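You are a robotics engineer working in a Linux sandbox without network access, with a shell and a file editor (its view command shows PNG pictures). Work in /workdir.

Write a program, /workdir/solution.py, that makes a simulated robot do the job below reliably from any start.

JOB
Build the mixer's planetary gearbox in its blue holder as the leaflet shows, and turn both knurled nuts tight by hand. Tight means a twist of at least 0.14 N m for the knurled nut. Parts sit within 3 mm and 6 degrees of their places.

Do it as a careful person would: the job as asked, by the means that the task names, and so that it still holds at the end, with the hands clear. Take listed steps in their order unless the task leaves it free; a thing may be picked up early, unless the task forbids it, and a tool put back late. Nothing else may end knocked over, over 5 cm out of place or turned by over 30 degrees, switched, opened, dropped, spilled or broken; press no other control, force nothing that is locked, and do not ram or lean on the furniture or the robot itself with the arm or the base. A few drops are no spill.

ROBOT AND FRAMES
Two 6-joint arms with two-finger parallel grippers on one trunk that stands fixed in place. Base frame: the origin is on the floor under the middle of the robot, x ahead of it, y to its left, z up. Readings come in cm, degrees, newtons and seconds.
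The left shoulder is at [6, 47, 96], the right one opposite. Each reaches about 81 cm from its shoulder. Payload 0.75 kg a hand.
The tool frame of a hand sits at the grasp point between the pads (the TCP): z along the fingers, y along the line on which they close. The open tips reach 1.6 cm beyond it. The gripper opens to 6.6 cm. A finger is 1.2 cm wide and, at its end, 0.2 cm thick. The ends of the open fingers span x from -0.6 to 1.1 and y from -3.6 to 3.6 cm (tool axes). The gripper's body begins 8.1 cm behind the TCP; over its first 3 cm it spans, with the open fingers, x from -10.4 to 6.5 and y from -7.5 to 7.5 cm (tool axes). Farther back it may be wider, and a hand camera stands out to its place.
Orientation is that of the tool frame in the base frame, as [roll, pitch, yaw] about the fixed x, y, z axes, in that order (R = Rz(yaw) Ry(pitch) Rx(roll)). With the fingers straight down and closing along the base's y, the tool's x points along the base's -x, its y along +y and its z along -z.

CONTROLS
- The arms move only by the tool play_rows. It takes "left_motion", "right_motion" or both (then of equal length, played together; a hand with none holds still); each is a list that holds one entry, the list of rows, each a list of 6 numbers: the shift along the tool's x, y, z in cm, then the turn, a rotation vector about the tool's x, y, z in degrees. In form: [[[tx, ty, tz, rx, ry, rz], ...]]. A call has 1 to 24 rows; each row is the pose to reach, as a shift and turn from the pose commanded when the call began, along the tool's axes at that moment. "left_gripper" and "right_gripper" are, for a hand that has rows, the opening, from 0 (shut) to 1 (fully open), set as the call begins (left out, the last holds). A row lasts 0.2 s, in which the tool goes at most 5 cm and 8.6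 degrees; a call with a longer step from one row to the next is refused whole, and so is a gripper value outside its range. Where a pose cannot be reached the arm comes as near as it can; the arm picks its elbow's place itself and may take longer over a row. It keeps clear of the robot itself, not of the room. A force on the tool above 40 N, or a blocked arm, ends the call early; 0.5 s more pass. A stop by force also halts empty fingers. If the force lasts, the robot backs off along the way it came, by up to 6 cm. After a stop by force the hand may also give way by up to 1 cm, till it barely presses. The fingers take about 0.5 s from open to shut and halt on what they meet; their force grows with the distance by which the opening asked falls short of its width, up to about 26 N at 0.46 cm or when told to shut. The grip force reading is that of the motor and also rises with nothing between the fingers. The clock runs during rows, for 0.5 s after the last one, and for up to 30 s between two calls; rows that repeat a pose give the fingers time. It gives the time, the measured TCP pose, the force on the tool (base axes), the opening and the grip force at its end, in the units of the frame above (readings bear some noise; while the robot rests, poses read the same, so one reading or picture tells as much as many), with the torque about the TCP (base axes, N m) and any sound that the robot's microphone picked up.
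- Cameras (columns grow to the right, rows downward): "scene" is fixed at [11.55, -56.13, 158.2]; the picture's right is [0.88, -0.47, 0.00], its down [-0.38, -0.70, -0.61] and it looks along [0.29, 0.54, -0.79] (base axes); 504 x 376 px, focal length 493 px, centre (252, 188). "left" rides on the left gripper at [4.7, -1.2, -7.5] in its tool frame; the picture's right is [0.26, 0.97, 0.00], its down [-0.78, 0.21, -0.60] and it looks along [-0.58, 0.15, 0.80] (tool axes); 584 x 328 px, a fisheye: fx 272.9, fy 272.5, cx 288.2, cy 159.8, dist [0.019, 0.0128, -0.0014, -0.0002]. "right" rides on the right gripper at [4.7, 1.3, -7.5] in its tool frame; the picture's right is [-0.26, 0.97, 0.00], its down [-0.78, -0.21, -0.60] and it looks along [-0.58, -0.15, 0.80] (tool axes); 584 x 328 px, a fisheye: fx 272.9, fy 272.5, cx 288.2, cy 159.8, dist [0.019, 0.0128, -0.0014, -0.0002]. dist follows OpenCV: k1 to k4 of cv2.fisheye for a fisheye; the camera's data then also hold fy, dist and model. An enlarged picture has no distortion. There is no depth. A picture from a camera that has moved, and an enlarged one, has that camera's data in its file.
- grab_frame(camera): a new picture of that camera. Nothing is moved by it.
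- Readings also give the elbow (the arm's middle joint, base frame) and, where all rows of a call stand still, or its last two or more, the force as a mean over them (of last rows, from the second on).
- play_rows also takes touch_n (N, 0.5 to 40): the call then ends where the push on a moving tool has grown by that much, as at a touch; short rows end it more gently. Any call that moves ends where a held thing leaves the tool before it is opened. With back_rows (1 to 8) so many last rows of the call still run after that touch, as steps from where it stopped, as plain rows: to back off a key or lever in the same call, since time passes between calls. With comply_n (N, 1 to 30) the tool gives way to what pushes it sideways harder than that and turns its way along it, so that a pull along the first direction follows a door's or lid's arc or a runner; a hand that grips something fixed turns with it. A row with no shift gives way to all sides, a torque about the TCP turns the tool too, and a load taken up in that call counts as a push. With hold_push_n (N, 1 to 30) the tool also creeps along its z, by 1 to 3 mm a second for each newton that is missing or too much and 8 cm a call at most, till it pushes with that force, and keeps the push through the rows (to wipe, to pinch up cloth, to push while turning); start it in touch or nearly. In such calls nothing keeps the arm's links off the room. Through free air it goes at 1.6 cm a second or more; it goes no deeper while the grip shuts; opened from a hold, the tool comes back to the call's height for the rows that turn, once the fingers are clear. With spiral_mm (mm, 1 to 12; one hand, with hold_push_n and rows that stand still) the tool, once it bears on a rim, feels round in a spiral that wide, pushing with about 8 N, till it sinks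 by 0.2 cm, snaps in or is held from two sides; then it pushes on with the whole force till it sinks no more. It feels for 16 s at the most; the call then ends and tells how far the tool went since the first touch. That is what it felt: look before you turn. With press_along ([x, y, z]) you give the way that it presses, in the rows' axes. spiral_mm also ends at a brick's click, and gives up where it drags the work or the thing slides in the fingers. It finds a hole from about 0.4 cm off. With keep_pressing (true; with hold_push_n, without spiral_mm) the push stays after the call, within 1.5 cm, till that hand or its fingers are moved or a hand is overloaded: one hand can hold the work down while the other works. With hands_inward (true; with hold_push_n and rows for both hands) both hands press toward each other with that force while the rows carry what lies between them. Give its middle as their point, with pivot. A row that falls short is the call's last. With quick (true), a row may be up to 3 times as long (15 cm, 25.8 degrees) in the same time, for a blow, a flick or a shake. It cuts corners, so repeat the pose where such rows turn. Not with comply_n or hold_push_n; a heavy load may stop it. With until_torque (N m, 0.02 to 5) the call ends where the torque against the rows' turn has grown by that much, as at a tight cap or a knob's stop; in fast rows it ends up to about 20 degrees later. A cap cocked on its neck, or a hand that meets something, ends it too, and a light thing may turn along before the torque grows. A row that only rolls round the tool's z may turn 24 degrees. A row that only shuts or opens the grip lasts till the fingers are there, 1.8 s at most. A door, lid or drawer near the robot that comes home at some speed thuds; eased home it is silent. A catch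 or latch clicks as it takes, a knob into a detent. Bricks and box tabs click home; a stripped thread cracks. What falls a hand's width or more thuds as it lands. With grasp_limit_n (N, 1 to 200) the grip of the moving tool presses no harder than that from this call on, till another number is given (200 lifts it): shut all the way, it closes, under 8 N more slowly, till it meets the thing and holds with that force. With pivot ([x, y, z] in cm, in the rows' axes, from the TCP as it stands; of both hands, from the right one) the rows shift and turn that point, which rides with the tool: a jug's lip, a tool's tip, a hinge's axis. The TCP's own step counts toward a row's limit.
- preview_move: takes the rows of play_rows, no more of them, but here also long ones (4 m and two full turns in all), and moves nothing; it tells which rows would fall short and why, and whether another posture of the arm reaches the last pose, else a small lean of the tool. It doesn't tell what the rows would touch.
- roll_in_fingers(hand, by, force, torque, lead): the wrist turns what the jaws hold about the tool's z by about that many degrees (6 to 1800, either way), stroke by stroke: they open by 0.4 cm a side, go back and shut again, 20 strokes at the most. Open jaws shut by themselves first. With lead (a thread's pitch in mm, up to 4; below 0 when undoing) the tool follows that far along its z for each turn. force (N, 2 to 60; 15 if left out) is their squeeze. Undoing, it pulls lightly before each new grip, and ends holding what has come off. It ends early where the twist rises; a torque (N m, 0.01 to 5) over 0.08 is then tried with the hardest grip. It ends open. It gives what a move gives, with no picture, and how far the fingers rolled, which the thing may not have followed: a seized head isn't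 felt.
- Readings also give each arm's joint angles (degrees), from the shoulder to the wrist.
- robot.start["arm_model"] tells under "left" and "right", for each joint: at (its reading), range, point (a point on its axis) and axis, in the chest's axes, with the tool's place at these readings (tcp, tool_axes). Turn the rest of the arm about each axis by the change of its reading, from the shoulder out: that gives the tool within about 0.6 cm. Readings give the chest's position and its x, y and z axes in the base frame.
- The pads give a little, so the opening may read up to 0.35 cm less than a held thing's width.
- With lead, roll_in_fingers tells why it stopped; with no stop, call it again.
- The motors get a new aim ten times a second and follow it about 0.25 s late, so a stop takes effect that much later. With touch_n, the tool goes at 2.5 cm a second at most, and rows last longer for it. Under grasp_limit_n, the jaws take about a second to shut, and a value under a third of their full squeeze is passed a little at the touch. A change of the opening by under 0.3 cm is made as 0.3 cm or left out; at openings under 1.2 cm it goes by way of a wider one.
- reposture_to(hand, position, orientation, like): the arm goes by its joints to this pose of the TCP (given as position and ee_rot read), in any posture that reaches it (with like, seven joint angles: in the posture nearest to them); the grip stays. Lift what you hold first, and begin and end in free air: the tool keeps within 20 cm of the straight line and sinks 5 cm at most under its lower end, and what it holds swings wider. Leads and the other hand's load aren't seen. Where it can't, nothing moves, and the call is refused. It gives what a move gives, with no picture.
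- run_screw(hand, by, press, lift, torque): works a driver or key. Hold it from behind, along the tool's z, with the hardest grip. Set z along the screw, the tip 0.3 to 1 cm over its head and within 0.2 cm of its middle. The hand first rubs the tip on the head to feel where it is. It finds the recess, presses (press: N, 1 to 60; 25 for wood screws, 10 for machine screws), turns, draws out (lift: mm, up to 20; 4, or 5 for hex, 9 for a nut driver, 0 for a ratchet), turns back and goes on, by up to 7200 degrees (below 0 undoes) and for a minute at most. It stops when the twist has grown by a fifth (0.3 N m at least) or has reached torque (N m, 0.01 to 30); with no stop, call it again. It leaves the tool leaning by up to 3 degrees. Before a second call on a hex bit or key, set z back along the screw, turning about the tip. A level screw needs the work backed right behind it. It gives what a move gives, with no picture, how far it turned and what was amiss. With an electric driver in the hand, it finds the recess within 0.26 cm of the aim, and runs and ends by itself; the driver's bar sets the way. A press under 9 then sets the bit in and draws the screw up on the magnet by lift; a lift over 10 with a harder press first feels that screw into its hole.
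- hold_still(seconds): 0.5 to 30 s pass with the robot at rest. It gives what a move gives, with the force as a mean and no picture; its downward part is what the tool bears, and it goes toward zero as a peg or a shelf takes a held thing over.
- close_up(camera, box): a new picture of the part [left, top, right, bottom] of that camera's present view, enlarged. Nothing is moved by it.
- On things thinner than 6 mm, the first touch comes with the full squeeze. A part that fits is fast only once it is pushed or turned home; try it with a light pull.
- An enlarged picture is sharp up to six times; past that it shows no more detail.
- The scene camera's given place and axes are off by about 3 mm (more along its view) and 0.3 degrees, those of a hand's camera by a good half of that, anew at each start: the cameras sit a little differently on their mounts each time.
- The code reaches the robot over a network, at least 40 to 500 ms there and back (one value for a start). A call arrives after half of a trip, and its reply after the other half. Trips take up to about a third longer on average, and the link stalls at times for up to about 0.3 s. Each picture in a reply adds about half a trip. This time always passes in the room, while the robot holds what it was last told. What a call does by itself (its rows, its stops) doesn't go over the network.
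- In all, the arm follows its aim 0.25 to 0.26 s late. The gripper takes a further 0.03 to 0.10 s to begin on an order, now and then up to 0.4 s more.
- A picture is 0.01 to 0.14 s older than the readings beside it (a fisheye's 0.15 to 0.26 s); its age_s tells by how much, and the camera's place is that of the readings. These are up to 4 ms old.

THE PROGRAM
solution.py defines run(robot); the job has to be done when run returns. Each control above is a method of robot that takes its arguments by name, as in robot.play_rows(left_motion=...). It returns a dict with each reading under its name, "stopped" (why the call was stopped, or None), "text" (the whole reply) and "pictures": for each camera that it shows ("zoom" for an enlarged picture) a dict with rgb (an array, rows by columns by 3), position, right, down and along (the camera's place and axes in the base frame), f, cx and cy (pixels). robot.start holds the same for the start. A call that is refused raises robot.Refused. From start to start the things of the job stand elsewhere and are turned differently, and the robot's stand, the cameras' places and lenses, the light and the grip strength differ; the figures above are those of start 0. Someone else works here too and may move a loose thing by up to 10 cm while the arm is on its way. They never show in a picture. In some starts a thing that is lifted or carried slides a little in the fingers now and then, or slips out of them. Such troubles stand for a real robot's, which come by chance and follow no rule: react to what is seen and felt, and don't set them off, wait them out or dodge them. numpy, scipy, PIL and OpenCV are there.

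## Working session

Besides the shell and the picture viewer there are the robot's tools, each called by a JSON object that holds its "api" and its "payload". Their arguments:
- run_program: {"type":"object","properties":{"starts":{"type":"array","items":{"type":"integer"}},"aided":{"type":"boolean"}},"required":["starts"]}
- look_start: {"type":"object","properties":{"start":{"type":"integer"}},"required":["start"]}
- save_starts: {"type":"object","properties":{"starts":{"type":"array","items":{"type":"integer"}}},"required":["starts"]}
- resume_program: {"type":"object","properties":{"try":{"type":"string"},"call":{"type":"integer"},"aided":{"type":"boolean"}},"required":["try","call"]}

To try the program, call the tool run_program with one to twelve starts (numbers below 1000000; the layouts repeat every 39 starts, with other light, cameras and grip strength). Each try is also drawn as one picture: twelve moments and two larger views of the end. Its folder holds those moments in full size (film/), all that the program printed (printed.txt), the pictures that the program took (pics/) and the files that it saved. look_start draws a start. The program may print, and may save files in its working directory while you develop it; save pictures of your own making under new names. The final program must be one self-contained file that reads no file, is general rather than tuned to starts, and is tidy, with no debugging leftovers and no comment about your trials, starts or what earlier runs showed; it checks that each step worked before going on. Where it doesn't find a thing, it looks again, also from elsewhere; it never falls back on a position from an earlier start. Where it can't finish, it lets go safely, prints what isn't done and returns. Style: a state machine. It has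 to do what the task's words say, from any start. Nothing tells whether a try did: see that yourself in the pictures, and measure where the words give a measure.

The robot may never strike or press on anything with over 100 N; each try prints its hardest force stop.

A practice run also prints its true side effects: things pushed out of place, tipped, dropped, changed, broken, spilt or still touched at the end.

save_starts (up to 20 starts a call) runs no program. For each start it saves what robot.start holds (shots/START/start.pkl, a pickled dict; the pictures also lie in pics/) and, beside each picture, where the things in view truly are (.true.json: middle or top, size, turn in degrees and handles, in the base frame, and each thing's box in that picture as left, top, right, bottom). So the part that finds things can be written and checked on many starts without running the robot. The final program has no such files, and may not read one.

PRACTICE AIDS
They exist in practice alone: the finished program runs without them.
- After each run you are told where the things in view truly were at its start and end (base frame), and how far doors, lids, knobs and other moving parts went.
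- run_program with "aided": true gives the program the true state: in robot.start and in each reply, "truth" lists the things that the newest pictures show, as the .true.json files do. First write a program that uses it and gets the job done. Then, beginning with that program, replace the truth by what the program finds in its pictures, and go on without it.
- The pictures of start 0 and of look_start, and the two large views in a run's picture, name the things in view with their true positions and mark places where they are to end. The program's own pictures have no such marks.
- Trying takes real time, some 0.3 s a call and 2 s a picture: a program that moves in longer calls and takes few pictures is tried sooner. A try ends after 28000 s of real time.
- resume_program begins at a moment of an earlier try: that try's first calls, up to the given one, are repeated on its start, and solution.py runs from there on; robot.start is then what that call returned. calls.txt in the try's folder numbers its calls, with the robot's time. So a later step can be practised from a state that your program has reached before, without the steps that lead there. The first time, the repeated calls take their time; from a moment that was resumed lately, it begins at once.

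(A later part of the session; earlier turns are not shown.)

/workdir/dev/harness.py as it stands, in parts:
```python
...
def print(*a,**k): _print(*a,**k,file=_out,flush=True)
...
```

```bash
cd /workdir; cat dev/harness.py dev/t1.py dev/n0.py dev/lib.py dev/ed.py; cat /tmp/dr.py; ls runs | tail -30; du -sh runs; df -h /workdir | tail -1
```

```text
# ---- development harness ----
import pickle, time, os, traceback
np.set_printoptions(precision=2, suppress=True, linewidth=220)
class DBG: n=0; views=[]; log=[]; robot=None; t0=time.time(); truth={}; last=None
_print=print; _out=open('notes.txt','w')
def print(*a,**k): _print(*a,**k,file=_out,flush=True)
def note(*a):
    print('%d:'%DBG.n, *[('%.2f'%x if isinstance(x,(float,np.floating)) else x) for x in a])
class Proxy:
    def __init__(s,r): s._r=r; s.start=r.start; s.Refused=r.Refused; s._truth(r.start)
    def _truth(s,r):
        if r.get('truth'): DBG.last=r['truth']
    def __getattr__(s,name):
        f=getattr(s._r,name)
        def call(**k):
            DBG.n+=1; r=f(**k); s._truth(r)
            ex=[l for l in r['text'].split('\n') if not l.startswith(('left_','right_','chest','time_s','truth')) and 'joints allow' not in l and 'cx and cy' not in l and 'stops so far' not in l]
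            if ex and name not in('close_up','grab_frame'): print('%d: !!'%DBG.n,name,ex)
            DBG.log.append(dict(n=DBG.n,name=name,args=k,r={a:b for a,b in r.items() if a not in('pictures','text')}))
            return r
        return call
_init=View.__init__
def _vinit(s,picture,frame=None):
    _init(s,picture,frame); s.n=DBG.n; s.marks=[]; s.meta={k:v for k,v in picture.items() if k!='rgb'}
    flush_views(); DBG.views.append(s)
View.__init__=_vinit
def flush_views(keep=3):
    while len(DBG.views)>keep:
        v=DBG.views.pop(0)
        if not v.marks: continue
        im=cv2.resize((255*(v.rgb/255.)**.8).astype(np.uint8),None,fx=1.5,fy=1.5,interpolation=cv2.INTER_CUBIC)
        for k,px in enumerate(v.marks[-4:]):
            for u in (px+.5)*1.5-.5: cv2.circle(im,tuple(np.round(u*16).astype(int).tolist()),13,[(255,0,0),(0,255,255),(255,0,255),(255,255,0)][k],-1,cv2.LINE_AA,4)
        cv2.imwrite('dbg_%04d.jpg'%v.n,im[...,::-1])
_fit=fit
def fit(views,bodies,pivot,spread,others=(),*a,**k):
    r=_fit(views,bodies,pivot,spread,others,*a,**k)
    for v in views:
        key=tuple(id(b[0]) for b in bodies); px=v.edges([(s,r.motion@f) for s,f in bodies],others)[1]
        if getattr(v,'key',None)==key:
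            if r.match>=v.best: v.marks[-1]=px; v.best=r.match
        else: v.marks.append(px); v.key=key; v.best=r.match
        DBG.log.append(dict(fit=v.n,meta=v.meta,frame=v.frame,bodies=[(shape_name(s),f) for s,f in bodies],others=[(shape_name(s),f,g) for s,f,g in [*others,*v.blockers]],motion=r.motion,match=r.match))
    return r
KINDS_BY={'gearbox housing':HOUSING,'large ball bearing':LARGE_BEARING,'output carrier':OUTPUT_CARRIER,'steel planet gear':STEEL_PLANET,'tall black ring gear':TALL_RING,'black planet carrier':BLACK_CARRIER,'bronze planet gear':BRONZE_PLANET,'short bronze ring gear':SHORT_RING,'motor pinion':PINION,'gearbox end cover':COVER,'small ball bearing':SMALL_BEARING,'knurled nut':NUT}
def shape_name(s):
    for n,k in globals().items():
        if k is s or (isinstance(k,Kind) and k.shape is s): return n
    return round(2*abs(s.corners[0][0][1]),1) if len(s.corners)==6 else None
def true_thing(x):
    k=KINDS_BY[x['name']]; return Thing(k,pose([*x['centre'][:2],x['foot_top_z'][0]],yaw=x['yaw']+90*k.eared))
def show_truth(kind):
    for x in DBG.last or []:
        if KINDS_BY.get(x['name']) is kind: print('   truth',x['centre'],x['foot_top_z'],'yaw',x['yaw'],'tilt',x['tilt'])
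def dump(job):
    flush_views(0); pickle.dump(DBG.log,open('log.pkl','wb')); _print('real %.0f s, cpu %.0f s, calls %d'%(time.time()-DBG.t0,time.process_time(),DBG.n))
_drive=Arm.drive
def _d(s,path,**k):
    q0=s.angles.copy(); l0=s.lead; pl=s.play.copy()
    try: return _drive(s,path,**k)
    finally: DBG.log.append(dict(drive=DBG.n,arm=s.name,q0=q0,lead0=l0,aim=np.array(path[-1]),q=s.angles.copy(),lead=s.lead,lag=s.lag.copy(),play=pl,force=s.force,n=len(path)))
Arm.drive=_d
class _P(pickle.Pickler):
    def persistent_id(s,o):
        if isinstance(o,Proxy): return ('robot',)
        if isinstance(o,(Kind,enum.Enum)) or (isinstance(o,Shape) and o is HOLDER) or (isinstance(o,type) and o.__module__==__name__):
            if isinstance(o,enum.Enum): return ('e',type(o).__name__,o.name)
            for n,k in globals().items():
                if k is o: return ('g',n)
        if isinstance(o,View): return ('view',getattr(o,'role','scene'),o.meta)
class _U(pickle.Unpickler):
    def persistent_load(s,p):
        if p[0]=='robot': return DBG.robot
        if p[0]=='g': return globals()[p[1]]
        if p[0]=='e': return globals()[p[1]][p[2]]
        return View({**p[2],'rgb':np.zeros((328,584,3) if p[2].get('model')=='fisheye' else (376,504,3),np.uint8)})
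def checkpoint(job):
    with open('state_%04d.pkl'%DBG.n,'wb') as f: _P(f).dump((DBG.n,job))
def restore():
    import io,base64
    DBG.n,job=_U(io.BytesIO(base64.b64decode(RESUME))).load(); return job
RESUME=None
UPTO=19
def judge(job):
    thing=job.built[-1]; step=STEPS[len(job.built)-1]
    xs=[x for x in DBG.last or [] if KINDS_BY.get(x['name']) is thing.kind]
    x=min(xs,key=lambda x:length(np.array(x['centre'])-thing.middle),default=None)
    if x is None: print('   no truth'); return True
    ok=x['tilt']<4 and abs(x['foot_top_z'][0]-job.seat(step)[2,3])<.35
    print('   TRUTH',x['centre'],x['foot_top_z'],'tilt',x['tilt'],'seat z %.2f'%job.seat(step)[2,3],'' if ok else 'BAD')
    return ok
class Stop(Exception): pass
_choose=Job.choose
def _c(job):
    if getattr(job,'judged',None)!=len(job.built):
        job.judged=len(job.built); checkpoint(job)
        if not job.built: note('STOCK',[(t.kind.name,t.frame[:3,3].round(1).tolist()) for t in job.world.things if t.frame[2,3]>74.01 or t.kind is NUT],len(job.world.things))
        elif not judge(job): raise Stop
    if len(job.built)>=UPTO: raise Stop
    return _choose(job)
Job.choose=_c
def run(robot):
    DBG.robot=robot=Proxy(robot); job=restore() if RESUME else Job(robot)
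    try: job.run()
    except Stop: pass
    except Exception: traceback.print_exc()
    finally: _print('built',len(job.built)); dump(job)
def nut_truth(job,tag):
    for x in DBG.last or []:
        if x['name']=='knurled nut' and x['centre'][2]>78: print('   ',tag,'truth',x['centre'],x['foot_top_z'],'yaw',x['yaw'],'tilt',x['tilt'],{k:v for k,v in x.items() if k not in('name','centre','foot_top_z','yaw','tilt','box','size')})
def arc(costs,lean):
    best=[]
    for y0 in range(0,360,10):
        run=list(itertools.takewhile(lambda y:(lean,y%360) in costs,range(y0,y0-200,-10)))
        if len(run)>len(best): best=run
    return best
import sys,glob,pickle,json,os; sys.path.insert(0,'/workdir'); sys.path.insert(0,'/workdir/dev')
from off import *
for _f in sorted(glob.glob('/workdir/src/*.py')): exec(compile(open(_f).read(),_f,'exec'))
def draw(view,bodies,others=(),z=1.0,col=(255,0,0),im=None,gamma=.8):
    if im is None:
        im=cv2.resize((255*(view.rgb/255.)**gamma).astype(np.uint8),None,fx=z,fy=z,interpolation=cv2.INTER_CUBIC)
    _,px,_=view.edges(bodies,others)
    for u in (px+.5)*z-.5: cv2.circle(im,tuple(np.round(u*16).astype(int)),12,col,-1,cv2.LINE_AA,4)
    return im
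def shapefit(build,par,free,obs,prior,rounds=4,verbose=True):
    """obs: list of [view, frame]; fits the free parameters of build(par) and each frame"""
    par=dict(par)
    for it in range(rounds):
        sh=build(par); n=len(free); A=np.eye(n)*4; b=np.zeros(n); ms=[]
        sp=sh.spacing
        for o in obs:
            v,T=o
            f=fit([v],[(sh,T)],T[:3,3],prior,reach=.15 if it<2 else .08); o[1]=T=f.motion@T; ms.append(f.match)
            eye=carry(inverse(T),v.eye); L,_=sh.edges(eye); pts,px,nr=v.edges([(sh,T)])
            if len(pts)<10: continue
            from scipy.spatial import cKDTree
            idx=cKDTree(carry(T,L)).query(pts)[1]
            Jp=np.zeros((len(pts),n))
            for k,name in enumerate(free):
                for e in (1e-4,-1e-4):
                    L2,_=build({**par,name:par[name]+e}).edges(eye)
                    if len(L2)==len(L): Jp[:,k]=((v.project(carry(T,L2[idx]))-px)*nr).sum(1)/e; break
            Jc=np.einsum('nk,nkj->nj',nr,pixel_rates(v,pts,T[:3,3]))
            w=int(max(3,(.1 if it<rounds-3 else .04)*v.scale(T[:3,3])))
            pl,cl=v.steps_across(px,nr,w); lk=cl*np.exp(-.5*(pl/(w/2.5))**2); lk/=lk.sum(1,keepdims=True)+.2
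            W=lk.sum(1); r=(lk*pl).sum(1)
            C=(Jc.T*W)@Jc+np.linalg.inv(prior)*4; B=(Jp.T*W)@Jc
            A+=(Jp.T*W)@Jp-B@np.linalg.solve(C,B.T); b+=Jp.T@r-B@np.linalg.solve(C,Jc.T@r)
        dp=np.linalg.solve(A,b)
        for k,name in enumerate(free): par[name]+=dp[k]
    if verbose: print(' '.join(f'{k}={par[k]:.3f}' for k in free),'match %.2f'%np.mean(ms))
    return par
def loadpic(d,n):
    calls=[int(l.split()[0]) for l in open(d+'/calls.txt') if 'close_up' in l or 'grab_frame' in l]
    fs=sorted([f for f in glob.glob(f'{d}/pics/*.png') if not os.path.basename(f).startswith('000')],key=lambda f:int(os.path.basename(f).split('_')[0]))
    f=fs[calls.index(n)-len(calls)]; c=json.load(open(f[:-4]+'.json')); c={k:(np.array(v) if isinstance(v,list) else v) for k,v in c.items()}
    c['rgb']=cv2.imread(f)[...,::-1].copy(); return c
def logged_views(d,name,least=.5):
    """last fit of each picture whose only body is this kind: [view, frame]"""
    out={}
    for l in loadlog(d):
        if 'fit' in l and [b[0] for b in l['bodies']]==[name] and l['match']>least: out[l['fit']]=l
    obs=[]
    for n,l in out.items():
        v=View(loadpic(d,n),l['frame']); v.n=n
        g=lambda s:fingers(s) if isinstance(s,float) else (globals()[s].shape if isinstance(globals()[s],Kind) else globals()[s])
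        v.blockers=[(g(s),f,gr) for s,f,gr in l['others'] if s is not None]
        obs.append([v,l['motion']@l['bodies'][0][1]])
    return obs
def radial(v,T,z,r0,r1,at=(0,0),least=4,a=np.arange(0,360,4.)):
    r=np.arange(r0,r1,.008)
    P=carry(T,(heading(a)[:,None]*r[None,:,None]+[*at,z]).reshape(-1,3)); px=v.project(P).reshape(len(a),len(r),2)
    S=v.sample(px); g=length(np.diff(S,axis=1)); ok=v.sees(P).reshape(len(a),len(r))[:,1:]
    g=(g*ok).sum(0)/(ok.sum(0)+1e-9); rr=r[1:]-.004
    pk=[i for i in range(1,len(g)-1) if g[i]>g[i-1] and g[i]>=g[i+1] and g[i]>least]
    return ' '.join('%.3f(%d)'%(rr[i]+.004*(g[i-1]-g[i+1])/(g[i-1]-2*g[i]+g[i+1]),g[i]) for i in pk)
def survey_data(d):
    H,S=pickle.load(open(d+'/S.pkl','rb'))
    for s in S:
        v=s['view']=View(loadpic(d,s['n']),s['frame'])
        if s['tool'] is not None: v.blockers.append((fingers(6.6),s['tool'],.06))
    return H,S
_h=open('/workdir/dev/harness.py').read(); exec(_h[_h.index('KINDS_BY='):_h.index('def show_truth')])
def zooms(runs):
    out=[]
    for d in runs:
        H,S=survey_data(d); 
        allt={(x['name'],tuple(x['centre'])):x for s in S for x in s['truth'] if x['name'] in KINDS_BY}
        for s in S:
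            if s['tag']!='zoom': continue
            v=s['view']; x=min(allt.values(),key=lambda x:length(v.project(np.array(x['centre']))-v.size/2))
            out.append((d,H,v,x,list(allt.values())))
    return out

def load_state(d,n):
    import io,types
    class U(pickle.Unpickler):
        def find_class(s,m,name): return globals()[name] if name in globals() and isinstance(globals()[name],type) and m not in('numpy',) and not m.startswith('numpy') else super().find_class(m,name)
        def persistent_load(s,p):
            if p[0]=='robot': return None
            if p[0]=='g': return globals()[p[1]]
            if p[0]=='e': return globals()[p[1]][p[2]]
            return View({**p[2],'rgb':np.zeros((328,584,3) if p[2].get('model')=='fisheye' else (376,504,3),np.uint8)})
    return U(open('%s/state_%04d.pkl'%(d,n),'rb')).load()[1]
def note(*a): print(*[('%.2f'%x if isinstance(x,(float,np.floating)) else x) for x in a])
np.set_printoptions(precision=2, suppress=True, linewidth=220)
def sub(f,a,b,n=1):
    f='/workdir/'+f; s=open(f).read(); assert a in s,(f,a); open(f,'w').write(s.replace(a,b,n))
def cut(f,a,b,new):
    """replace from a up to (not including) b"""
    f='/workdir/'+f; s=open(f).read(); i=s.index(a); j=s.index(b,i) if b else len(s); open(f,'w').write(s[:i]+new+s[j:])
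exec(open('/workdir/dev/lib.py').read())
d,a,b=sys.argv[1],int(sys.argv[2]),int(sys.argv[3])
L=loadlog(d); R={l['n']:l for l in L if 'name' in l}
for l in L:
    if 'drive' in l and a<=l['drive']<=b:
        r=R[l['drive']]['r']; n=l['arm']
        print(l['drive'],'daim',l['aim']-l['q0']-l['lead0'],'dq',l['q']-l['q0'],'lead',l['lead'],r[n+'_position'],r[n+'_wrist_force'])
print(l.get('q'),l.get('lag'))
023_start7
024_start1
024_start16
024_start2
025_start0
025_start14
025_start15
025_start19
025_start3
025_start5
025_start7
025_start8
026_start0
026_start1
026_start14
026_start2
026_start3
026_start5
026_start7
026_start8
027_start1
028_start1
029_start1
030_start1
031_start1
032_start1
033_start1
034_start1
035_start1
036_start1
2.5G	runs
/dev/vda        252G  4.0G   78G   5% /
```

```bash
cd /workdir; cut -c1-190 runs/036_start1/notes.txt | head -230
```

```text
970: == knurled nut right -15 0 30 0.30
973: locate knurled nut 0.74 [-0.21  0.16  0.21 -0.06 -0.12  2.56]
976: locate knurled nut 0.65 [ 0.    0.05  0.02 -0.01 -0.15  0.1 ]
994: opening 1.89 [ 0.01 -0.02 -0.08  0.53 -0.05 -1.  ]
997: grip 0.72 [ 0.07  0.03  0.02  0.01 -0.   -0.1 ]
1000: gearbox 0.67 463 [ 0.19  0.17  0.04  0.27 -0.76 -0.14]
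1000:   sits 0.71 [ -0.69  -1.26 -98.77]
1000: grip 0.58 [-0.01 -0.   -0.01 -0.   -0.02 -0.02]
1000: seen [ 0.22  0.13 -1.87  0.69 -0.66 -0.33] over entry 1.15
1004: gearbox 0.76 410 [-0.01 -0.01 -0.06 -0.31  0.31 -0.01]
1004:   sits 0.82 [ -0.7   -1.26 -99.1 ]
1004: grip 0.59 [-0.    0.   -0.01  0.   -0.02 -0.05]
1004: seen [ 0.01 -0.19 -1.39  0.2  -0.09 -0.71] over entry 0.67
1018: down 0.67/0.19/0 0.25/0.13/2 0.25/0.14/3 0.25/0.13/4 0.25/0.14/2 0.24/0.13/1 0.24/0.12/1 0.16/0.07/2 0.15/0.10/2 0.14/0.14/2 0.14/0.15/3 0.14/0.11/2 0.14/0.11/4 0.14/0.04/4 0.13/0.04/5
1020: gearbox 0.73 412 [-0.12  0.08  0.03 -0.92 -0.03  0.03]
1020:   sits 0.83 [ -0.68  -1.27 -98.08]
1020: grip 0.60 [ 0.   -0.01 -0.02 -0.01 -0.02  3.1 ]
1020: seen [-0.12 -0.01 -0.81  0.09 -0.34  0.67] over entry 0.09
   truth [47.6, -14.9, 74.9] [74.0, 75.9] yaw -88.0 tilt 0
   truth [45.0, -0.9, 84.6] [83.7, 85.6] yaw -146.0 tilt 1
1022: gearbox 0.79 443 [ 0.06 -0.06  0.09  0.76 -0.1   0.21]
1022:   sits 0.82 [ -0.67  -1.27 -97.82]
1022: grip 0.58 [-0.01  0.   -0.02  0.01 -0.03  0.72]
1022: seen [ 0.09 -0.14 -1.18  1.15 -0.1   0.08] over entry 0.46
1030: down 0.46/0.16/0 0.19/0.23/7 0.18/0.15/2 0.15/0.21/7 0.15/0.19/7 0.13/0.18/2 0.04/0.11/7 0.04/0.10/7 0.04/0.10/7 left 0.26
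1032: gearbox 0.71 410 [ 0.03  0.01 -0.07 -0.39  0.34 -0.19]
1032:   sits 0.80 [ -0.64  -1.27 -96.39]
1032: grip 0.57 [ 0.01  0.   -0.   -0.02 -0.    0.79]
1032: seen [-0.13 -0.09 -0.85  0.98  0.46  1.05] over entry 0.13
   truth [47.6, -14.9, 74.9] [74.0, 75.9] yaw -88.0 tilt 0
   truth [45.0, -0.9, 84.7] [83.6, 85.7] yaw -145.0 tilt 4
1038: gearbox 0.78 435 [-0.   -0.04  0.04  0.66 -0.17 -0.33]
1038:   sits 0.82 [ -0.64  -1.26 -96.67]
1038: grip 0.63 [-0.01 -0.   -0.   -0.03 -0.    0.22]
1038: seen [-0.01 -0.19 -1.26  0.64 -0.4  -0.23] over entry 0.54
1051: down 0.54/0.19/0 0.14/0.22/-1 0.13/0.22/-1 0.11/0.20/1 0.10/0.19/3 0.07/0.21/2 0.07/0.21/0 0.07/0.21/1 0.05/0.15/3 0.06/0.14/2 0.03/0.16/4 0.02/0.13/5 0.05/0.01/3 0.05/0.02/4 left 0.27
1053: gearbox 0.77 445 [-0.11  0.04  0.   -0.2  -0.82  0.13]
1053:   sits 0.83 [ -0.64  -1.26 -96.4 ]
1053: grip 0.57 [ 0.01  0.   -0.01 -0.02 -0.04  1.72]
1053: seen [-0.08 -0.1  -0.76  0.02 -1.68 -0.75] over entry 0.04
   truth [47.6, -14.9, 74.9] [74.0, 75.9] yaw -88.0 tilt 0
   truth [44.9, -0.9, 84.6] [83.7, 85.6] yaw -141.0 tilt 2
1058: gearbox 0.64 1165 [ 0.18 -0.13  0.09  0.58  1.22  0.11]
1058:   sits 0.65 [ -0.64  -1.26 -96.48]
1058: placed 0.61 [ 0.06  0.05  0.3  -0.05  0.06 12.73]
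1058: strokes left 30 180 70
1063: gearbox 0.62 969 [-0.2  -0.16  0.05  0.17 -0.97  0.34]
1063:   sits 0.62 [ -0.64  -1.26 -96.46]
1064: nut 0.67 [-0.03  0.04  0.55 -0.02 -0.22 60.19] 0
     truth [45.0, -1.1, 84.7] [83.7, 85.6] yaw -141.0 tilt 0 {}
1067: gearbox 0.61 1108 [-0.06  0.   -0.05  0.01  0.19  0.45]
1067:   sits 0.61 [ -0.64  -1.26 -96.47]
1068: nut 0.66 [ 0.06  0.02  0.56 -0.04 -0.57 59.83] 0
     truth [45.0, -1.1, 84.7] [83.7, 85.6] yaw -141.0 tilt 0 {}
1076: stroke 0 [-0.02 -0.2   0.06] [-7.1  7.7 -0.2] 1.93 [-0.24 -0.39  0.28 -0.41 -0.02 -0.5 ]
1081: stroke 110 [-0.1  -0.26  0.08] [-5.7  6.  -1.3] 1.85 [-0.35 -0.28 -0.04 -0.09  0.34 -0.54]
1084: gearbox 0.60 1185 [ 0.03  0.05  0.01  0.32 -0.1   1.51]
1084:   sits 0.61 [ -0.63  -1.26 -96.3 ]
1085: nut 0.60 [-0.06 -0.01  0.54  0.02  0.51 65.23] 220
     truth [45.0, -1.1, 84.6] [83.7, 85.6] yaw -2.0 tilt 0 {}
1091: stroke 220 [-0.12 -0.14  0.1 ] [-7.7  9.   0.5] 1.89 [-0.38 -0.26  0.02 -0.07 -0.01 -0.53]
1097: stroke 330 [-0.15 -0.21  0.09] [-7.8  8.   0.8] 1.85 [-0.42 -0.28 -0.04 -0.08 -0.01 -0.63]
1102: stroke 440 [-0.07 -0.15  0.1 ] [-7.  10.   0.8] 1.89 [-0.54 -0.39  0.   -0.24  0.13 -0.68]
1107: stroke 550 [ 0.01 -0.19  0.12] [-4.3  6.2  1.4] 1.85 [-0.41 -0.31  0.02  0.07  0.12 -0.75]
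1113: stroke 660 [-0.03 -0.27  0.08] [-7.  8.  0.] 1.89 [-0.33 -0.24 -0.01  0.08  0.05 -0.19]
1116: gearbox 0.50 1159 [-0.12 -0.07 -0.01  0.05  0.1   0.54]
1116:   sits 0.54 [ -0.64  -1.25 -97.06]
1117: nut 0.61 [-0.03 -0.01  0.39 -0.06  0.54 66.73] 770
     truth [45.0, -1.1, 84.5] [83.6, 85.5] yaw 167.0 tilt 0 {}
1120: stroke 770 [-0.14 -0.15  0.09] [-7.8  8.4  0.4] 1.85 [-0.39 -0.28 -0.02 -0.06 -0.08 -0.56]
1125: stroke 880 [-0.02 -0.28  0.08] [-7.4  8.5  0.7] 1.85 [-0.52 -0.3  -0.02  0.1   0.06 -0.56]
1130: stroke 990 [-0.08 -0.21  0.07] [-6.3  9.  -0.8] 1.85 [-0.42 -0.3   0.07 -0.17 -0.05 -0.76]
1135: stroke 1100 [-0.13 -0.31  0.12] [-6.5  8.1  0. ] 1.85 [-0.43 -0.35  0.01 -0.02  0.01 -0.41]
1141: stroke 1210 [-0.08 -0.29  0.06] [-6.2  8.4 -0.1] 1.89 [-0.35 -0.18 -0.02 -0.03  0.01 -0.41]
1144: gearbox 0.56 1178 [-0.05 -0.    0.04 -0.23  0.18  0.81]
1144:   sits 0.56 [ -0.65  -1.24 -97.27]
1145: nut 0.63 [-0.03 -0.04  0.28  0.07  0.3  70.96] 1320
     truth [45.0, -1.1, 84.4] [83.4, 85.3] yaw -20.0 tilt 0 {}
1148: stroke 1320 [-0.13 -0.28  0.06] [-6.4  8.4 -0.2] 1.85 [-0.44 -0.29  0.05 -0.14  0.02 -0.79]
1153: stroke 1430 [-0.06 -0.32  0.11] [-6.6  7.4 -1.2] 1.89 [-0.41 -0.25 -0.03  0.1   0.05 -0.44]
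1160: stroke 1540 [-0.14 -0.27  0.13] [-5.5  7.  -0.9] 1.85 [-0.43 -0.28  0.05 -0.02  0.07 -0.85]
1166: stroke 1650 [-0.08 -0.33  0.1 ] [-7.2  9.3  0.3] 1.85 [-0.42 -0.3   0.03 -0.15 -0.05 -0.44]
1172: stroke 1760 [ 0.03 -0.17  0.09] [-4.3  4.  -0.4] 1.89 [-0.35 -0.25  0.01  0.05  0.24 -0.66]
1175: gearbox 0.60 1155 [-0.07 -0.09 -0.07 -0.72  1.21  1.65]
1175:   sits 0.60 [ -0.65  -1.25 -97.08]
1176: nut 0.66 [ 0.11  0.07  0.21 -0.06 -1.18 71.25] 1870
     truth [45.0, -1.1, 84.3] [83.3, 85.2] yaw 162.0 tilt 0 {}
1181: stroke 1870 [-0.09 -0.34  0.14] [-8.2  8.1  0.3] 1.85 [-0.53 -0.39  0.04 -0.4   0.51 -0.29]
1191: stroke 1980 [-0.06 -0.25  0.09] [-5.3  7.3  0.3] 1.89 [-0.5  -0.3  -0.04  0.17  0.31 -0.6 ]
1197: stroke 2090 [-0.14 -0.18  0.18] [-6.9  9.4  2.1] 1.85 [-0.74 -0.37 -0.02  0.03 -0.09 -0.94]
1202: stroke 2200 [-0.01 -0.2   0.27] [-7.   8.4 -0.5] 1.89 [-0.81 -0.58  0.03 -0.37 -0.25 -1.7 ]
1208: stroke 2310 [-0.03 -0.22  0.29] [-4.9  8.   1.1] 1.89 [-0.78 -0.51 -0.03 -0.29 -0.   -1.65]
1211: gearbox 0.56 1203 [ 0.05  0.12 -0.03  0.24  0.4  -0.15]
1211:   sits 0.57 [ -0.64  -1.25 -97.03]
1212: nut 0.66 [ 0.15  0.01  0.11 -0.9  -1.58 74.69] 2420
     truth [45.0, -1.0, 84.2] [83.2, 85.1] yaw 166.0 tilt 0 {}
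1217: stroke 2420 [-0.07 -0.21  0.28] [-5.9  8.5  0.4] 1.89 [-0.79 -0.45 -0.05  0.08 -0.28 -1.78]
1224: stroke 2530 [-0.07 -0.31  0.25] [-4.6  6.5  0.1] 1.89 [-0.73 -0.42  0.01  0.03  0.2  -1.34]
1230: stroke 2640 [-0.06 -0.21  0.3 ] [-5.6  7.8  1. ] 1.85 [-0.73 -0.5  -0.    0.06 -0.08 -1.28]
1232: tight [0.09 0.18 0.2  0.19 0.16 0.21]
1233: gearbox 0.54 1620 [ 0.05  0.12  0.22  0.37 -1.14 -0.41]
1233:   sits 0.55 [ -0.65  -1.25 -97.22]
1234: nut 0.10 [-0.03  0.18  0.43  0.17  0.28 76.62] 2750
     truth [45.0, -1.1, 84.2] [83.2, 85.1] yaw 160.0 tilt 0 {}
screw: the nut is not on its stud
   TRUTH [45.0, -1.1, 84.2] [83.2, 85.1] tilt 0 seat z 83.21 
1236: == knurled nut right -10 240 0 0.26
1240: locate knurled nut 0.73 [-0.28  0.09  0.14 -0.06  0.35  9.27]
1243: locate knurled nut 0.68 [ 0.03 -0.02  0.1  -0.07  0.33  0.04]
1253: opening 1.85 [-0.01 -0.06  0.05 -0.95 -0.12  0.57]
1256: grip 0.63 [-0.01 -0.08 -0.03 -0.08 -0.09 -0.16]
1260: gearbox 0.71 1044 [ 0.03  0.01 -0.04  0.54 -0.01 -0.95]
1260:   sits 0.72 [ -0.65  -1.25 -97.28]
1260: grip 0.66 [-0.01 -0.   -0.02 -0.04  0.02  0.12]
1260: seen [-0.06  0.03 -2.2   0.94  0.09 -1.15] over entry 1.48
1276: gearbox 0.73 928 [-0.    0.01  0.04  0.08 -0.04  0.1 ]
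1276:   sits 0.75 [ -0.65  -1.25 -97.36]
1276: grip 0.62 [-0.   -0.   -0.01 -0.02  0.02 -0.1 ]
1276: seen [-0.06 -0.18 -1.28  1.92 -0.38  1.  ] over entry 0.56
1290: down 0.56/0.19/0 0.53/0.03/1 0.39/0.06/1 0.06/0.11/0 0.06/0.11/0 0.07/0.11/0 0.07/0.08/3 0.08/0.12/4 0.08/0.13/3 0.05/0.16/2 0.06/0.15/2 0.06/0.14/1 0.06/0.16/4 0.05/0.20/6 0.06/0.18/1
1291: gearbox 0.77 924 [ 0.11  0.02  0.04 -0.32 -0.09  0.83]
1291:   sits 0.77 [ -0.65  -1.25 -97.33]
1291: grip 0.67 [-0.   -0.   -0.01 -0.01 -0.01 -0.41]
1291: seen [-0.04 -0.02 -0.75  1.28 -1.6   2.49] over entry 0.03
   truth [45.2, -7.8, 84.7] [83.7, 85.6] yaw -148.0 tilt 0
   truth [45.0, -1.0, 84.2] [83.2, 85.1] yaw 161.0 tilt 0
1296: gearbox 0.69 1443 [ 0.07 -0.01 -0.04 -0.29  0.1   0.32]
1296:   sits 0.68 [ -0.65  -1.25 -97.28]
1296: placed 0.61 [0.05 0.04 0.34 0.17 0.36 8.78]
1296: strokes right 10 290 170
1298: gearbox 0.69 2027 [ 0.17  0.01  0.01 -0.18 -0.01 -0.2 ]
1298:   sits 0.68 [ -0.65  -1.25 -97.28]
1299: nut 0.68 [  0.01  -0.06   0.75   0.28  -0.34 138.77] 0
     truth [45.2, -7.8, 84.7] [83.7, 85.6] yaw -148.0 tilt 0 {}
     truth [45.0, -1.0, 84.2] [83.2, 85.1] yaw 161.0 tilt 0 {}
1302: gearbox 0.67 1965 [ 0.01 -0.06 -0.1   0.61  0.23  0.35]
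1302:   sits 0.67 [ -0.65  -1.25 -97.3 ]
1303: nut 0.67 [ -0.     0.01   0.77   0.15  -0.34 150.44] 0
     truth [45.2, -7.8, 84.7] [83.7, 85.6] yaw -148.0 tilt 0 {}
     truth [45.0, -1.0, 84.2] [83.2, 85.1] yaw 161.0 tilt 0 {}
1317: stroke 0 [ 0.15 -0.07  0.03] [-3.3 -3.6  0. ] 1.93 [ 0.13 -0.03  0.05 -0.09 -0.13 -0.41]
1322: stroke 120 [ 0.11 -0.14  0.03] [-8.3 -7.8  0.1] 1.85 [ 0.13 -0.02  0.06 -0.15  0.08 -0.54]
1325: gearbox 0.62 1846 [-0.02  0.06 -0.02  0.58  0.07  0.68]
1325:   sits 0.63 [ -0.65  -1.24 -97.31]
1326: nut 0.72 [  0.01  -0.01   0.73  -0.2   -0.02 151.38] 240
     truth [45.2, -7.8, 84.6] [83.7, 85.6] yaw -26.0 tilt 0 {}
     truth [45.0, -1.0, 84.2] [83.2, 85.1] yaw 162.0 tilt 0 {}
1329: stroke 240 [ 0.03 -0.07  0.02] [-7.4 -8.8  1.4] 1.89 [ 0.12  0.06 -0.02 -0.03  0.13 -0.45]
1333: stroke 360 [-0.01 -0.13  0.06] [-7.9 -9.1  0.2] 1.85 [ 0.11  0.02  0.11  0.11 -0.19 -0.21]
1337: stroke 480 [-0.05 -0.04  0.09] [ -9.  -10.3   2.6] 1.85 [ 0.03  0.12 -0.04  0.29  0.18 -0.61]
1341: stroke 600 [ 0.11 -0.13  0.07] [-8.9 -9.   0.3] 1.89 [ 0.08  0.04  0.05  0.2  -0.31 -0.38]
1345: stroke 720 [ 0.   -0.08  0.07] [-9.4 -9.   1.4] 1.85 [ 0.07  0.02  0.07  0.14  0.   -0.22]
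1348: gearbox 0.60 1839 [-0.    0.03  0.07 -0.88 -0.22 -0.21]
1348:   sits 0.58 [ -0.65  -1.24 -97.28]
1349: nut 0.73 [  0.02  -0.04   0.52   0.38  -1.2  153.28] 840
     truth [45.2, -7.8, 84.5] [83.5, 85.4] yaw 95.0 tilt 0 {}
     truth [45.0, -1.1, 84.2] [83.2, 85.1] yaw 162.0 tilt 0 {}
1352: stroke 840 [ 0.24 -0.09  0.03] [-9.3 -9.3  0.3] 1.85 [ 0.04  0.04  0.1   0.2  -0.38  0.07]
1356: stroke 960 [ 0.13 -0.07  0.08] [-9.2 -9.7  1.1] 1.89 [-0.02  0.07 -0.04  0.14 -0.26 -0.24]
1360: stroke 1080 [ 0.15 -0.04  0.03] [-7.3 -8.4  0.3] 1.85 [-0.06  0.11  0.01 -0.09  0.27 -0.12]
1364: stroke 1200 [ 0.25 -0.19  0.04] [-8.  -9.6 -0.1] 1.85 [-0.04  0.11  0.13  0.04 -0.15  0.02]
1368: stroke 1320 [ 0.18 -0.01  0.06] [ -9.4 -10.2   0.9] 1.89 [-0.12  0.11  0.    0.17 -0.16 -0.35]
1371: gearbox 0.62 1868 [ 0.03 -0.14 -0.05  0.44  0.04  0.03]
1371:   sits 0.61 [ -0.65  -1.24 -97.23]
1372: nut 0.73 [ -0.01   0.01   0.41   0.29  -0.57 159.45] 1440
     truth [45.2, -7.9, 84.4] [83.4, 85.3] yaw -150.0 tilt 0 {}
     truth [45.0, -1.1, 84.2] [83.2, 85.1] yaw 162.0 tilt 0 {}
1375: stroke 1440 [ 0.21 -0.08  0.02] [ -9.8 -10.9   1.8] 1.89 [-0.01 -0.04 -0.1   0.1  -0.05 -0.06]
1379: stroke 1560 [ 0.15 -0.07  0.05] [-8.2 -9.1  0.6] 1.85 [ 0.1  -0.03 -0.01 -0.04  0.27 -0.33]
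1383: stroke 1680 [ 0.16 -0.02  0.03] [-8.7 -8.4  0.1] 1.89 [ 0.12 -0.1   0.06  0.03  0.06 -0.4 ]
1387: stroke 1800 [ 0.11 -0.14  0.04] [-7.8 -7.4  0.8] 1.89 [ 0.18 -0.07 -0.   -0.18 -0.01 -0.53]
1391: stroke 1920 [ 0.1  -0.05  0.06] [-9.1 -8.9  1.1] 1.85 [ 0.06 -0.09 -0.03  0.2  -0.07 -0.25]
1394: gearbox 0.57 1830 [-0.    0.08 -0.06  0.76  0.21  0.07]
1394:   sits 0.59 [ -0.65  -1.24 -97.23]
1395: nut 0.73 [  0.01   0.01   0.34  -0.25   0.35 159.28] 2040
     truth [45.2, -7.8, 84.2] [83.3, 85.2] yaw -30.0 tilt 0 {}
     truth [45.0, -1.1, 84.2] [83.2, 85.1] yaw 162.0 tilt 0 {}
1400: stroke 2040 [ 0.23 -0.11  0.11] [-10.   -8.6  -0.2] 1.85 [ 0.13 -0.   -0.02  0.39  0.03 -0.89]
1404: !! play_rows ['stopped in row 21 (right hand): the held thing left the tool; the commanded pose is now the measured one']
screw: stopped in row 21 (right hand): the held thing left the tool; the commanded pose is now the measured one
   TRUTH [45.0, -7.9, 84.2] [83.2, 85.1] tilt 0 seat z 83.21 
```

```bash
cd /workdir; for d in runs/026_start*; do echo "$d"; grep -E "placed" $d/notes.txt | awk '{gsub(/[\[\]]/," "); printf "%s/%.2f/%.2f ", $3, sqrt($4*$4+$5*$5), $6} END {print ""}'; grep -vE "^[0-9]+:|^ " $d/notes.txt | head; done; grep -n "" runs/025_start19/notes.txt | cut -c1-200 | head -70
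```

```text
runs/026_start0
0.75/0.00/0.02 0.87/0.02/0.05 0.81/0.03/-0.00 0.91/0.03/-0.24 0.85/0.04/-0.27 0.85/0.02/-0.33 0.79/0.03/0.23 0.78/0.05/0.08 
pick: the black planet carrier is not where it was
pick: the black planet carrier is not where it was
pick: the black planet carrier is not where it was
pick: the black planet carrier is not where it was
pick: the black planet carrier is not where it was
pick: the black planet carrier is not where it was
Not done: black planet carrier, bronze planet, bronze planet, bronze planet, short bronze ring gear, motor pinion, end cover, small bearing, knurled nut, knurled nut
runs/026_start1
0.84/0.03/-0.08 0.86/0.01/0.03 0.85/0.02/0.04 0.92/0.02/-0.05 0.84/0.06/0.25 0.92/0.06/-0.21 0.90/0.04/-0.12 0.77/0.03/0.04 0.72/0.05/0.05 0.81/0.03/-0.17 0.70/0.01/0.06 0.86/0.02/-0.13 0.80/0.04/0.01 0.74/0.11/0.22 0.81/0.01/0.00 0.71/0.04/0.18 
pick: the arm does not get to its place
runs/026_start14
0.77/0.01/-0.03 0.82/0.01/0.03 0.86/0.03/0.01 0.86/0.05/-0.30 0.77/0.04/-0.14 0.91/0.07/-0.28 0.82/0.03/0.27 0.77/0.00/-0.02 
pick: the black planet carrier is not where it was
pick: the black planet carrier is not where it was
pick: the black planet carrier is not where it was
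pick: the black planet carrier is not where it was
pick: the black planet carrier is not where it was
pick: the black planet carrier is not where it was
Not done: black planet carrier, bronze planet, bronze planet, bronze planet, short bronze ring gear, motor pinion, end cover, small bearing, knurled nut, knurled nut
runs/026_start2
0.75/0.02/0.01 0.80/0.01/0.02 0.82/0.05/0.02 0.91/0.04/-0.26 0.88/0.04/-0.17 0.83/0.03/-0.20 0.77/0.06/-0.20 0.81/0.02/0.01 0.71/0.05/-0.01 0.81/0.03/-0.13 0.83/0.04/-0.12 0.90/0.01/-0.07 0.82/0.03/0.05 0.69/0.09/-0.10 0.82/0.02/0.02 0.72/0.05/-0.22 
insert: the tall black ring gear is not in the fingers
insert: stopped in row 6 (left hand): the held thing left the tool; the commanded pose is now the measured one
insert: the arm does not get to its place
runs/026_start3
0.77/0.02/-0.01 0.84/0.01/0.03 0.80/0.03/0.02 0.82/0.06/-0.23 0.90/0.05/-0.22 0.91/0.03/-0.23 0.59/0.06/0.04 0.80/0.02/0.01 
pick: the black planet carrier is not where it was
pick: the black planet carrier is not where it was
pick: the black planet carrier is not where it was
pick: the black planet carrier is not where it was
pick: the black planet carrier is not where it was
pick: the black planet carrier is not where it was
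Not done: black planet carrier, bronze planet, bronze planet, bronze planet, short bronze ring gear, motor pinion, end cover, small bearing, knurled nut, knurled nut
runs/026_start5
0.74/0.02/-0.00 0.83/0.01/-0.04 0.83/0.03/0.03 0.87/0.07/-0.26 0.74/0.04/-0.10 0.92/0.04/-0.17 0.94/0.06/-0.21 0.79/0.06/0.01 0.74/0.01/0.01 0.87/0.04/-0.16 0.83/0.05/-0.22 0.91/0.02/-0.12 0.82/0.03/-0.02 0.90/0.10/-0.05 0.79/0.02/0.03 0.80/0.07/-0.21 
insert: the arm does not get to its place
insert: the arm does not get to its place
pick: the small bearing is not where it was
runs/026_start7
0.78/0.01/-0.02 
pick: the fingers did not shut on the large bearing
pick: the fingers did not shut on the large bearing
pick: the fingers did not shut on the large bearing
pick: the fingers did not shut on the large bearing
pick: the fingers did not shut on the large bearing
pick: the fingers did not shut on the large bearing
Not done: large bearing, output carrier, steel planet, steel planet, steel planet, steel planet, tall black ring gear, black planet carrier, bronze planet, bronze planet, bronze planet, short bronze ring gear, motor pinion, end cover, small bearing, knurled nut, knurled nut
runs/026_start8
0.77/0.00/0.01 0.79/0.01/-0.03 0.85/0.01/-0.00 0.20/0.17/0.54 
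insert: the steel planet is not in the fingers
set_down: the steel planet is not in the fingers
set_down: the steel planet is not in the fingers
set_down: the steel planet is not in the fingers
set_down: the steel planet is not in the fingers
set_down: the steel planet is not in the fingers
Not done: steel planet, steel planet, steel planet, tall black ring gear, black planet carrier, bronze planet, bronze planet, bronze planet, short bronze ring gear, motor pinion, end cover, small bearing, knurled nut, knurled nut
1:23: fingers 0.95 [ 0.06 -0.14 -0.35]
2:23: [ 0.68  0.25 -0.31 -1.83 -0.71 -1.16] [45.27 -9.5  74.  ] -0.09
3:44: fingers 0.90 [-0.03 -0.17 -0.21]
4:44: [-0.76 -0.01  0.33  0.74  1.31 -3.39] [44.91 -9.7  74.  ] -0.50
5:46: right [ 35.91 -18.7   74.  ] [ 39.17 -21.5  104.4 ] [-0.29 -0.01 -0.96] [  41.86   -0.83  113.55   -4.76   44.62 -166.59]
6:53: right [ 35.91 -37.7   74.  ] [ 37.51 -41.75 104.34] [-0.26  0.13 -0.96] [  14.11  -19.48  132.73   -2.81   43.68 -169.35]
7:57: right [ 52.91 -37.7   74.  ] [ 54.08 -41.88 103.4 ] [-0.28  0.16 -0.95] [   9.75   11.58   98.8    -3.57   48.42 -167.35]
8:64: left [35.91 -0.7  74.  ] [ 39.44  -0.65 103.52] [-0.24  0.2  -0.95] [ 52.91  29.31  70.58   7.04  62.01 165.4 ]
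9:69: left [35.91 18.3  74.  ] [ 39.43  19.13 104.26] [-0.28  0.12 -0.95] [ 36.93   1.5  110.45   9.34  49.19 161.02]
10:72: left [52.91 18.3  74.  ] [ 56.13  19.99 103.23] [-0.31  0.06 -0.95] [ 26.18  26.71  75.53   7.64  59.42 164.86]
```

```bash
cd /workdir; python3 - <<'E'
import glob,re
for d in sorted(glob.glob('runs/026_*')):
    kind=None
    for l in open(d+'/notes.txt'):
        m=re.match(r'\d+: == (.*?) (left|right)',l)
        if m: kind=m.group(1)
        if ' down ' in l and 'set down' not in l:
            t=[tuple(map(float,x.split('/'))) for x in l.split() if x.count('/')==2]
            top=[x for x in t if x[2]>2.5 and -0.5<x[0]<0.3]; deep=[x for x in t if x[2]>2.5 and x[0]<=-0.5]
            if len(deep)>2 or len(top)>5: print(d[5:],kind,len(t),'top',len(top),'deep',' '.join('%.1f/%d'%(x[0],x[2]) for x in deep)[:150],l.split()[-1])
E
```

```text
026_start0 housing 31 top 18 deep -1.0/4 -1.1/4 -1.1/4 -1.1/6 0.09
026_start0 output carrier 70 top 5 deep -1.0/6 -1.0/7 -1.0/4 -1.1/5 -1.7/4 -1.7/3 -1.8/4 -1.8/5 -1.8/6 -1.8/8 -1.9/6 -1.9/6 -1.9/6 -1.9/3 -1.9/3 -1.9/3 -1.9/3 -2.0/4 -2.0/6 -2.0/3 -2.0/3 -2. 0.23
026_start0 tall black ring gear 32 top 7 deep -4.5/3 -4.5/3 -4.5/3 -4.8/3 -4.8/4 -4.8/4 -4.8/3 0.11
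026_start1 large bearing 24 top 12 deep  0.13
026_start1 output carrier 25 top 0 deep -1.9/3 -1.9/4 -2.0/4 -2.0/4 -2.1/3 -2.1/4 -2.1/4 -3.0/3 -3.9/4 0.02
026_start1 tall black ring gear 20 top 0 deep -2.2/3 -4.4/3 -4.8/3 -4.8/3 -4.8/3 -4.9/4 0.03
026_start1 short bronze ring gear 20 top 3 deep -2.7/3 -2.7/4 -2.8/4 0.13
026_start1 end cover 17 top 0 deep -2.7/4 -2.8/4 -2.8/4 -2.8/7 0.02
026_start1 small bearing 50 top 37 deep -1.5/3 -0.06
026_start14 output carrier 17 top 2 deep -2.0/3 -3.3/4 -3.4/3 -3.7/4 -3.9/5 0.02
026_start14 tall black ring gear 26 top 2 deep -2.6/4 -2.7/3 -3.4/3 -4.5/3 -4.9/7 -0.04
026_start2 end cover 21 top 0 deep -2.8/3 -2.8/4 -2.8/4 -2.8/4 0.06
026_start2 small bearing 17 top 1 deep -1.3/3 -1.3/5 -1.3/6 -1.3/6 0.08
026_start3 output carrier 19 top 0 deep -2.5/4 -2.5/3 -2.5/4 -2.8/3 -3.8/4 -3.8/3 -3.8/5 -3.8/3 0.08
026_start3 tall black ring gear 29 top 0 deep -1.2/5 -1.8/3 -2.2/3 -2.8/5 -3.6/4 -3.8/3 -3.9/3 -4.0/3 -4.1/4 -4.1/3 -4.2/4 -4.2/5 -4.8/4 -4.8/4 -4.9/4 0.04
026_start5 output carrier 27 top 2 deep -1.9/5 -2.2/3 -3.0/4 -3.6/3 -3.8/4 -3.9/4 0.03
026_start5 tall black ring gear 18 top 0 deep -1.9/3 -2.1/3 -3.3/3 -4.8/3 -4.9/3 0.04
026_start5 end cover 16 top 0 deep -2.5/3 -2.7/4 -2.7/5 -2.8/8 0.07
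026_start8 steel planet 20 top 7 deep  -0.00
```

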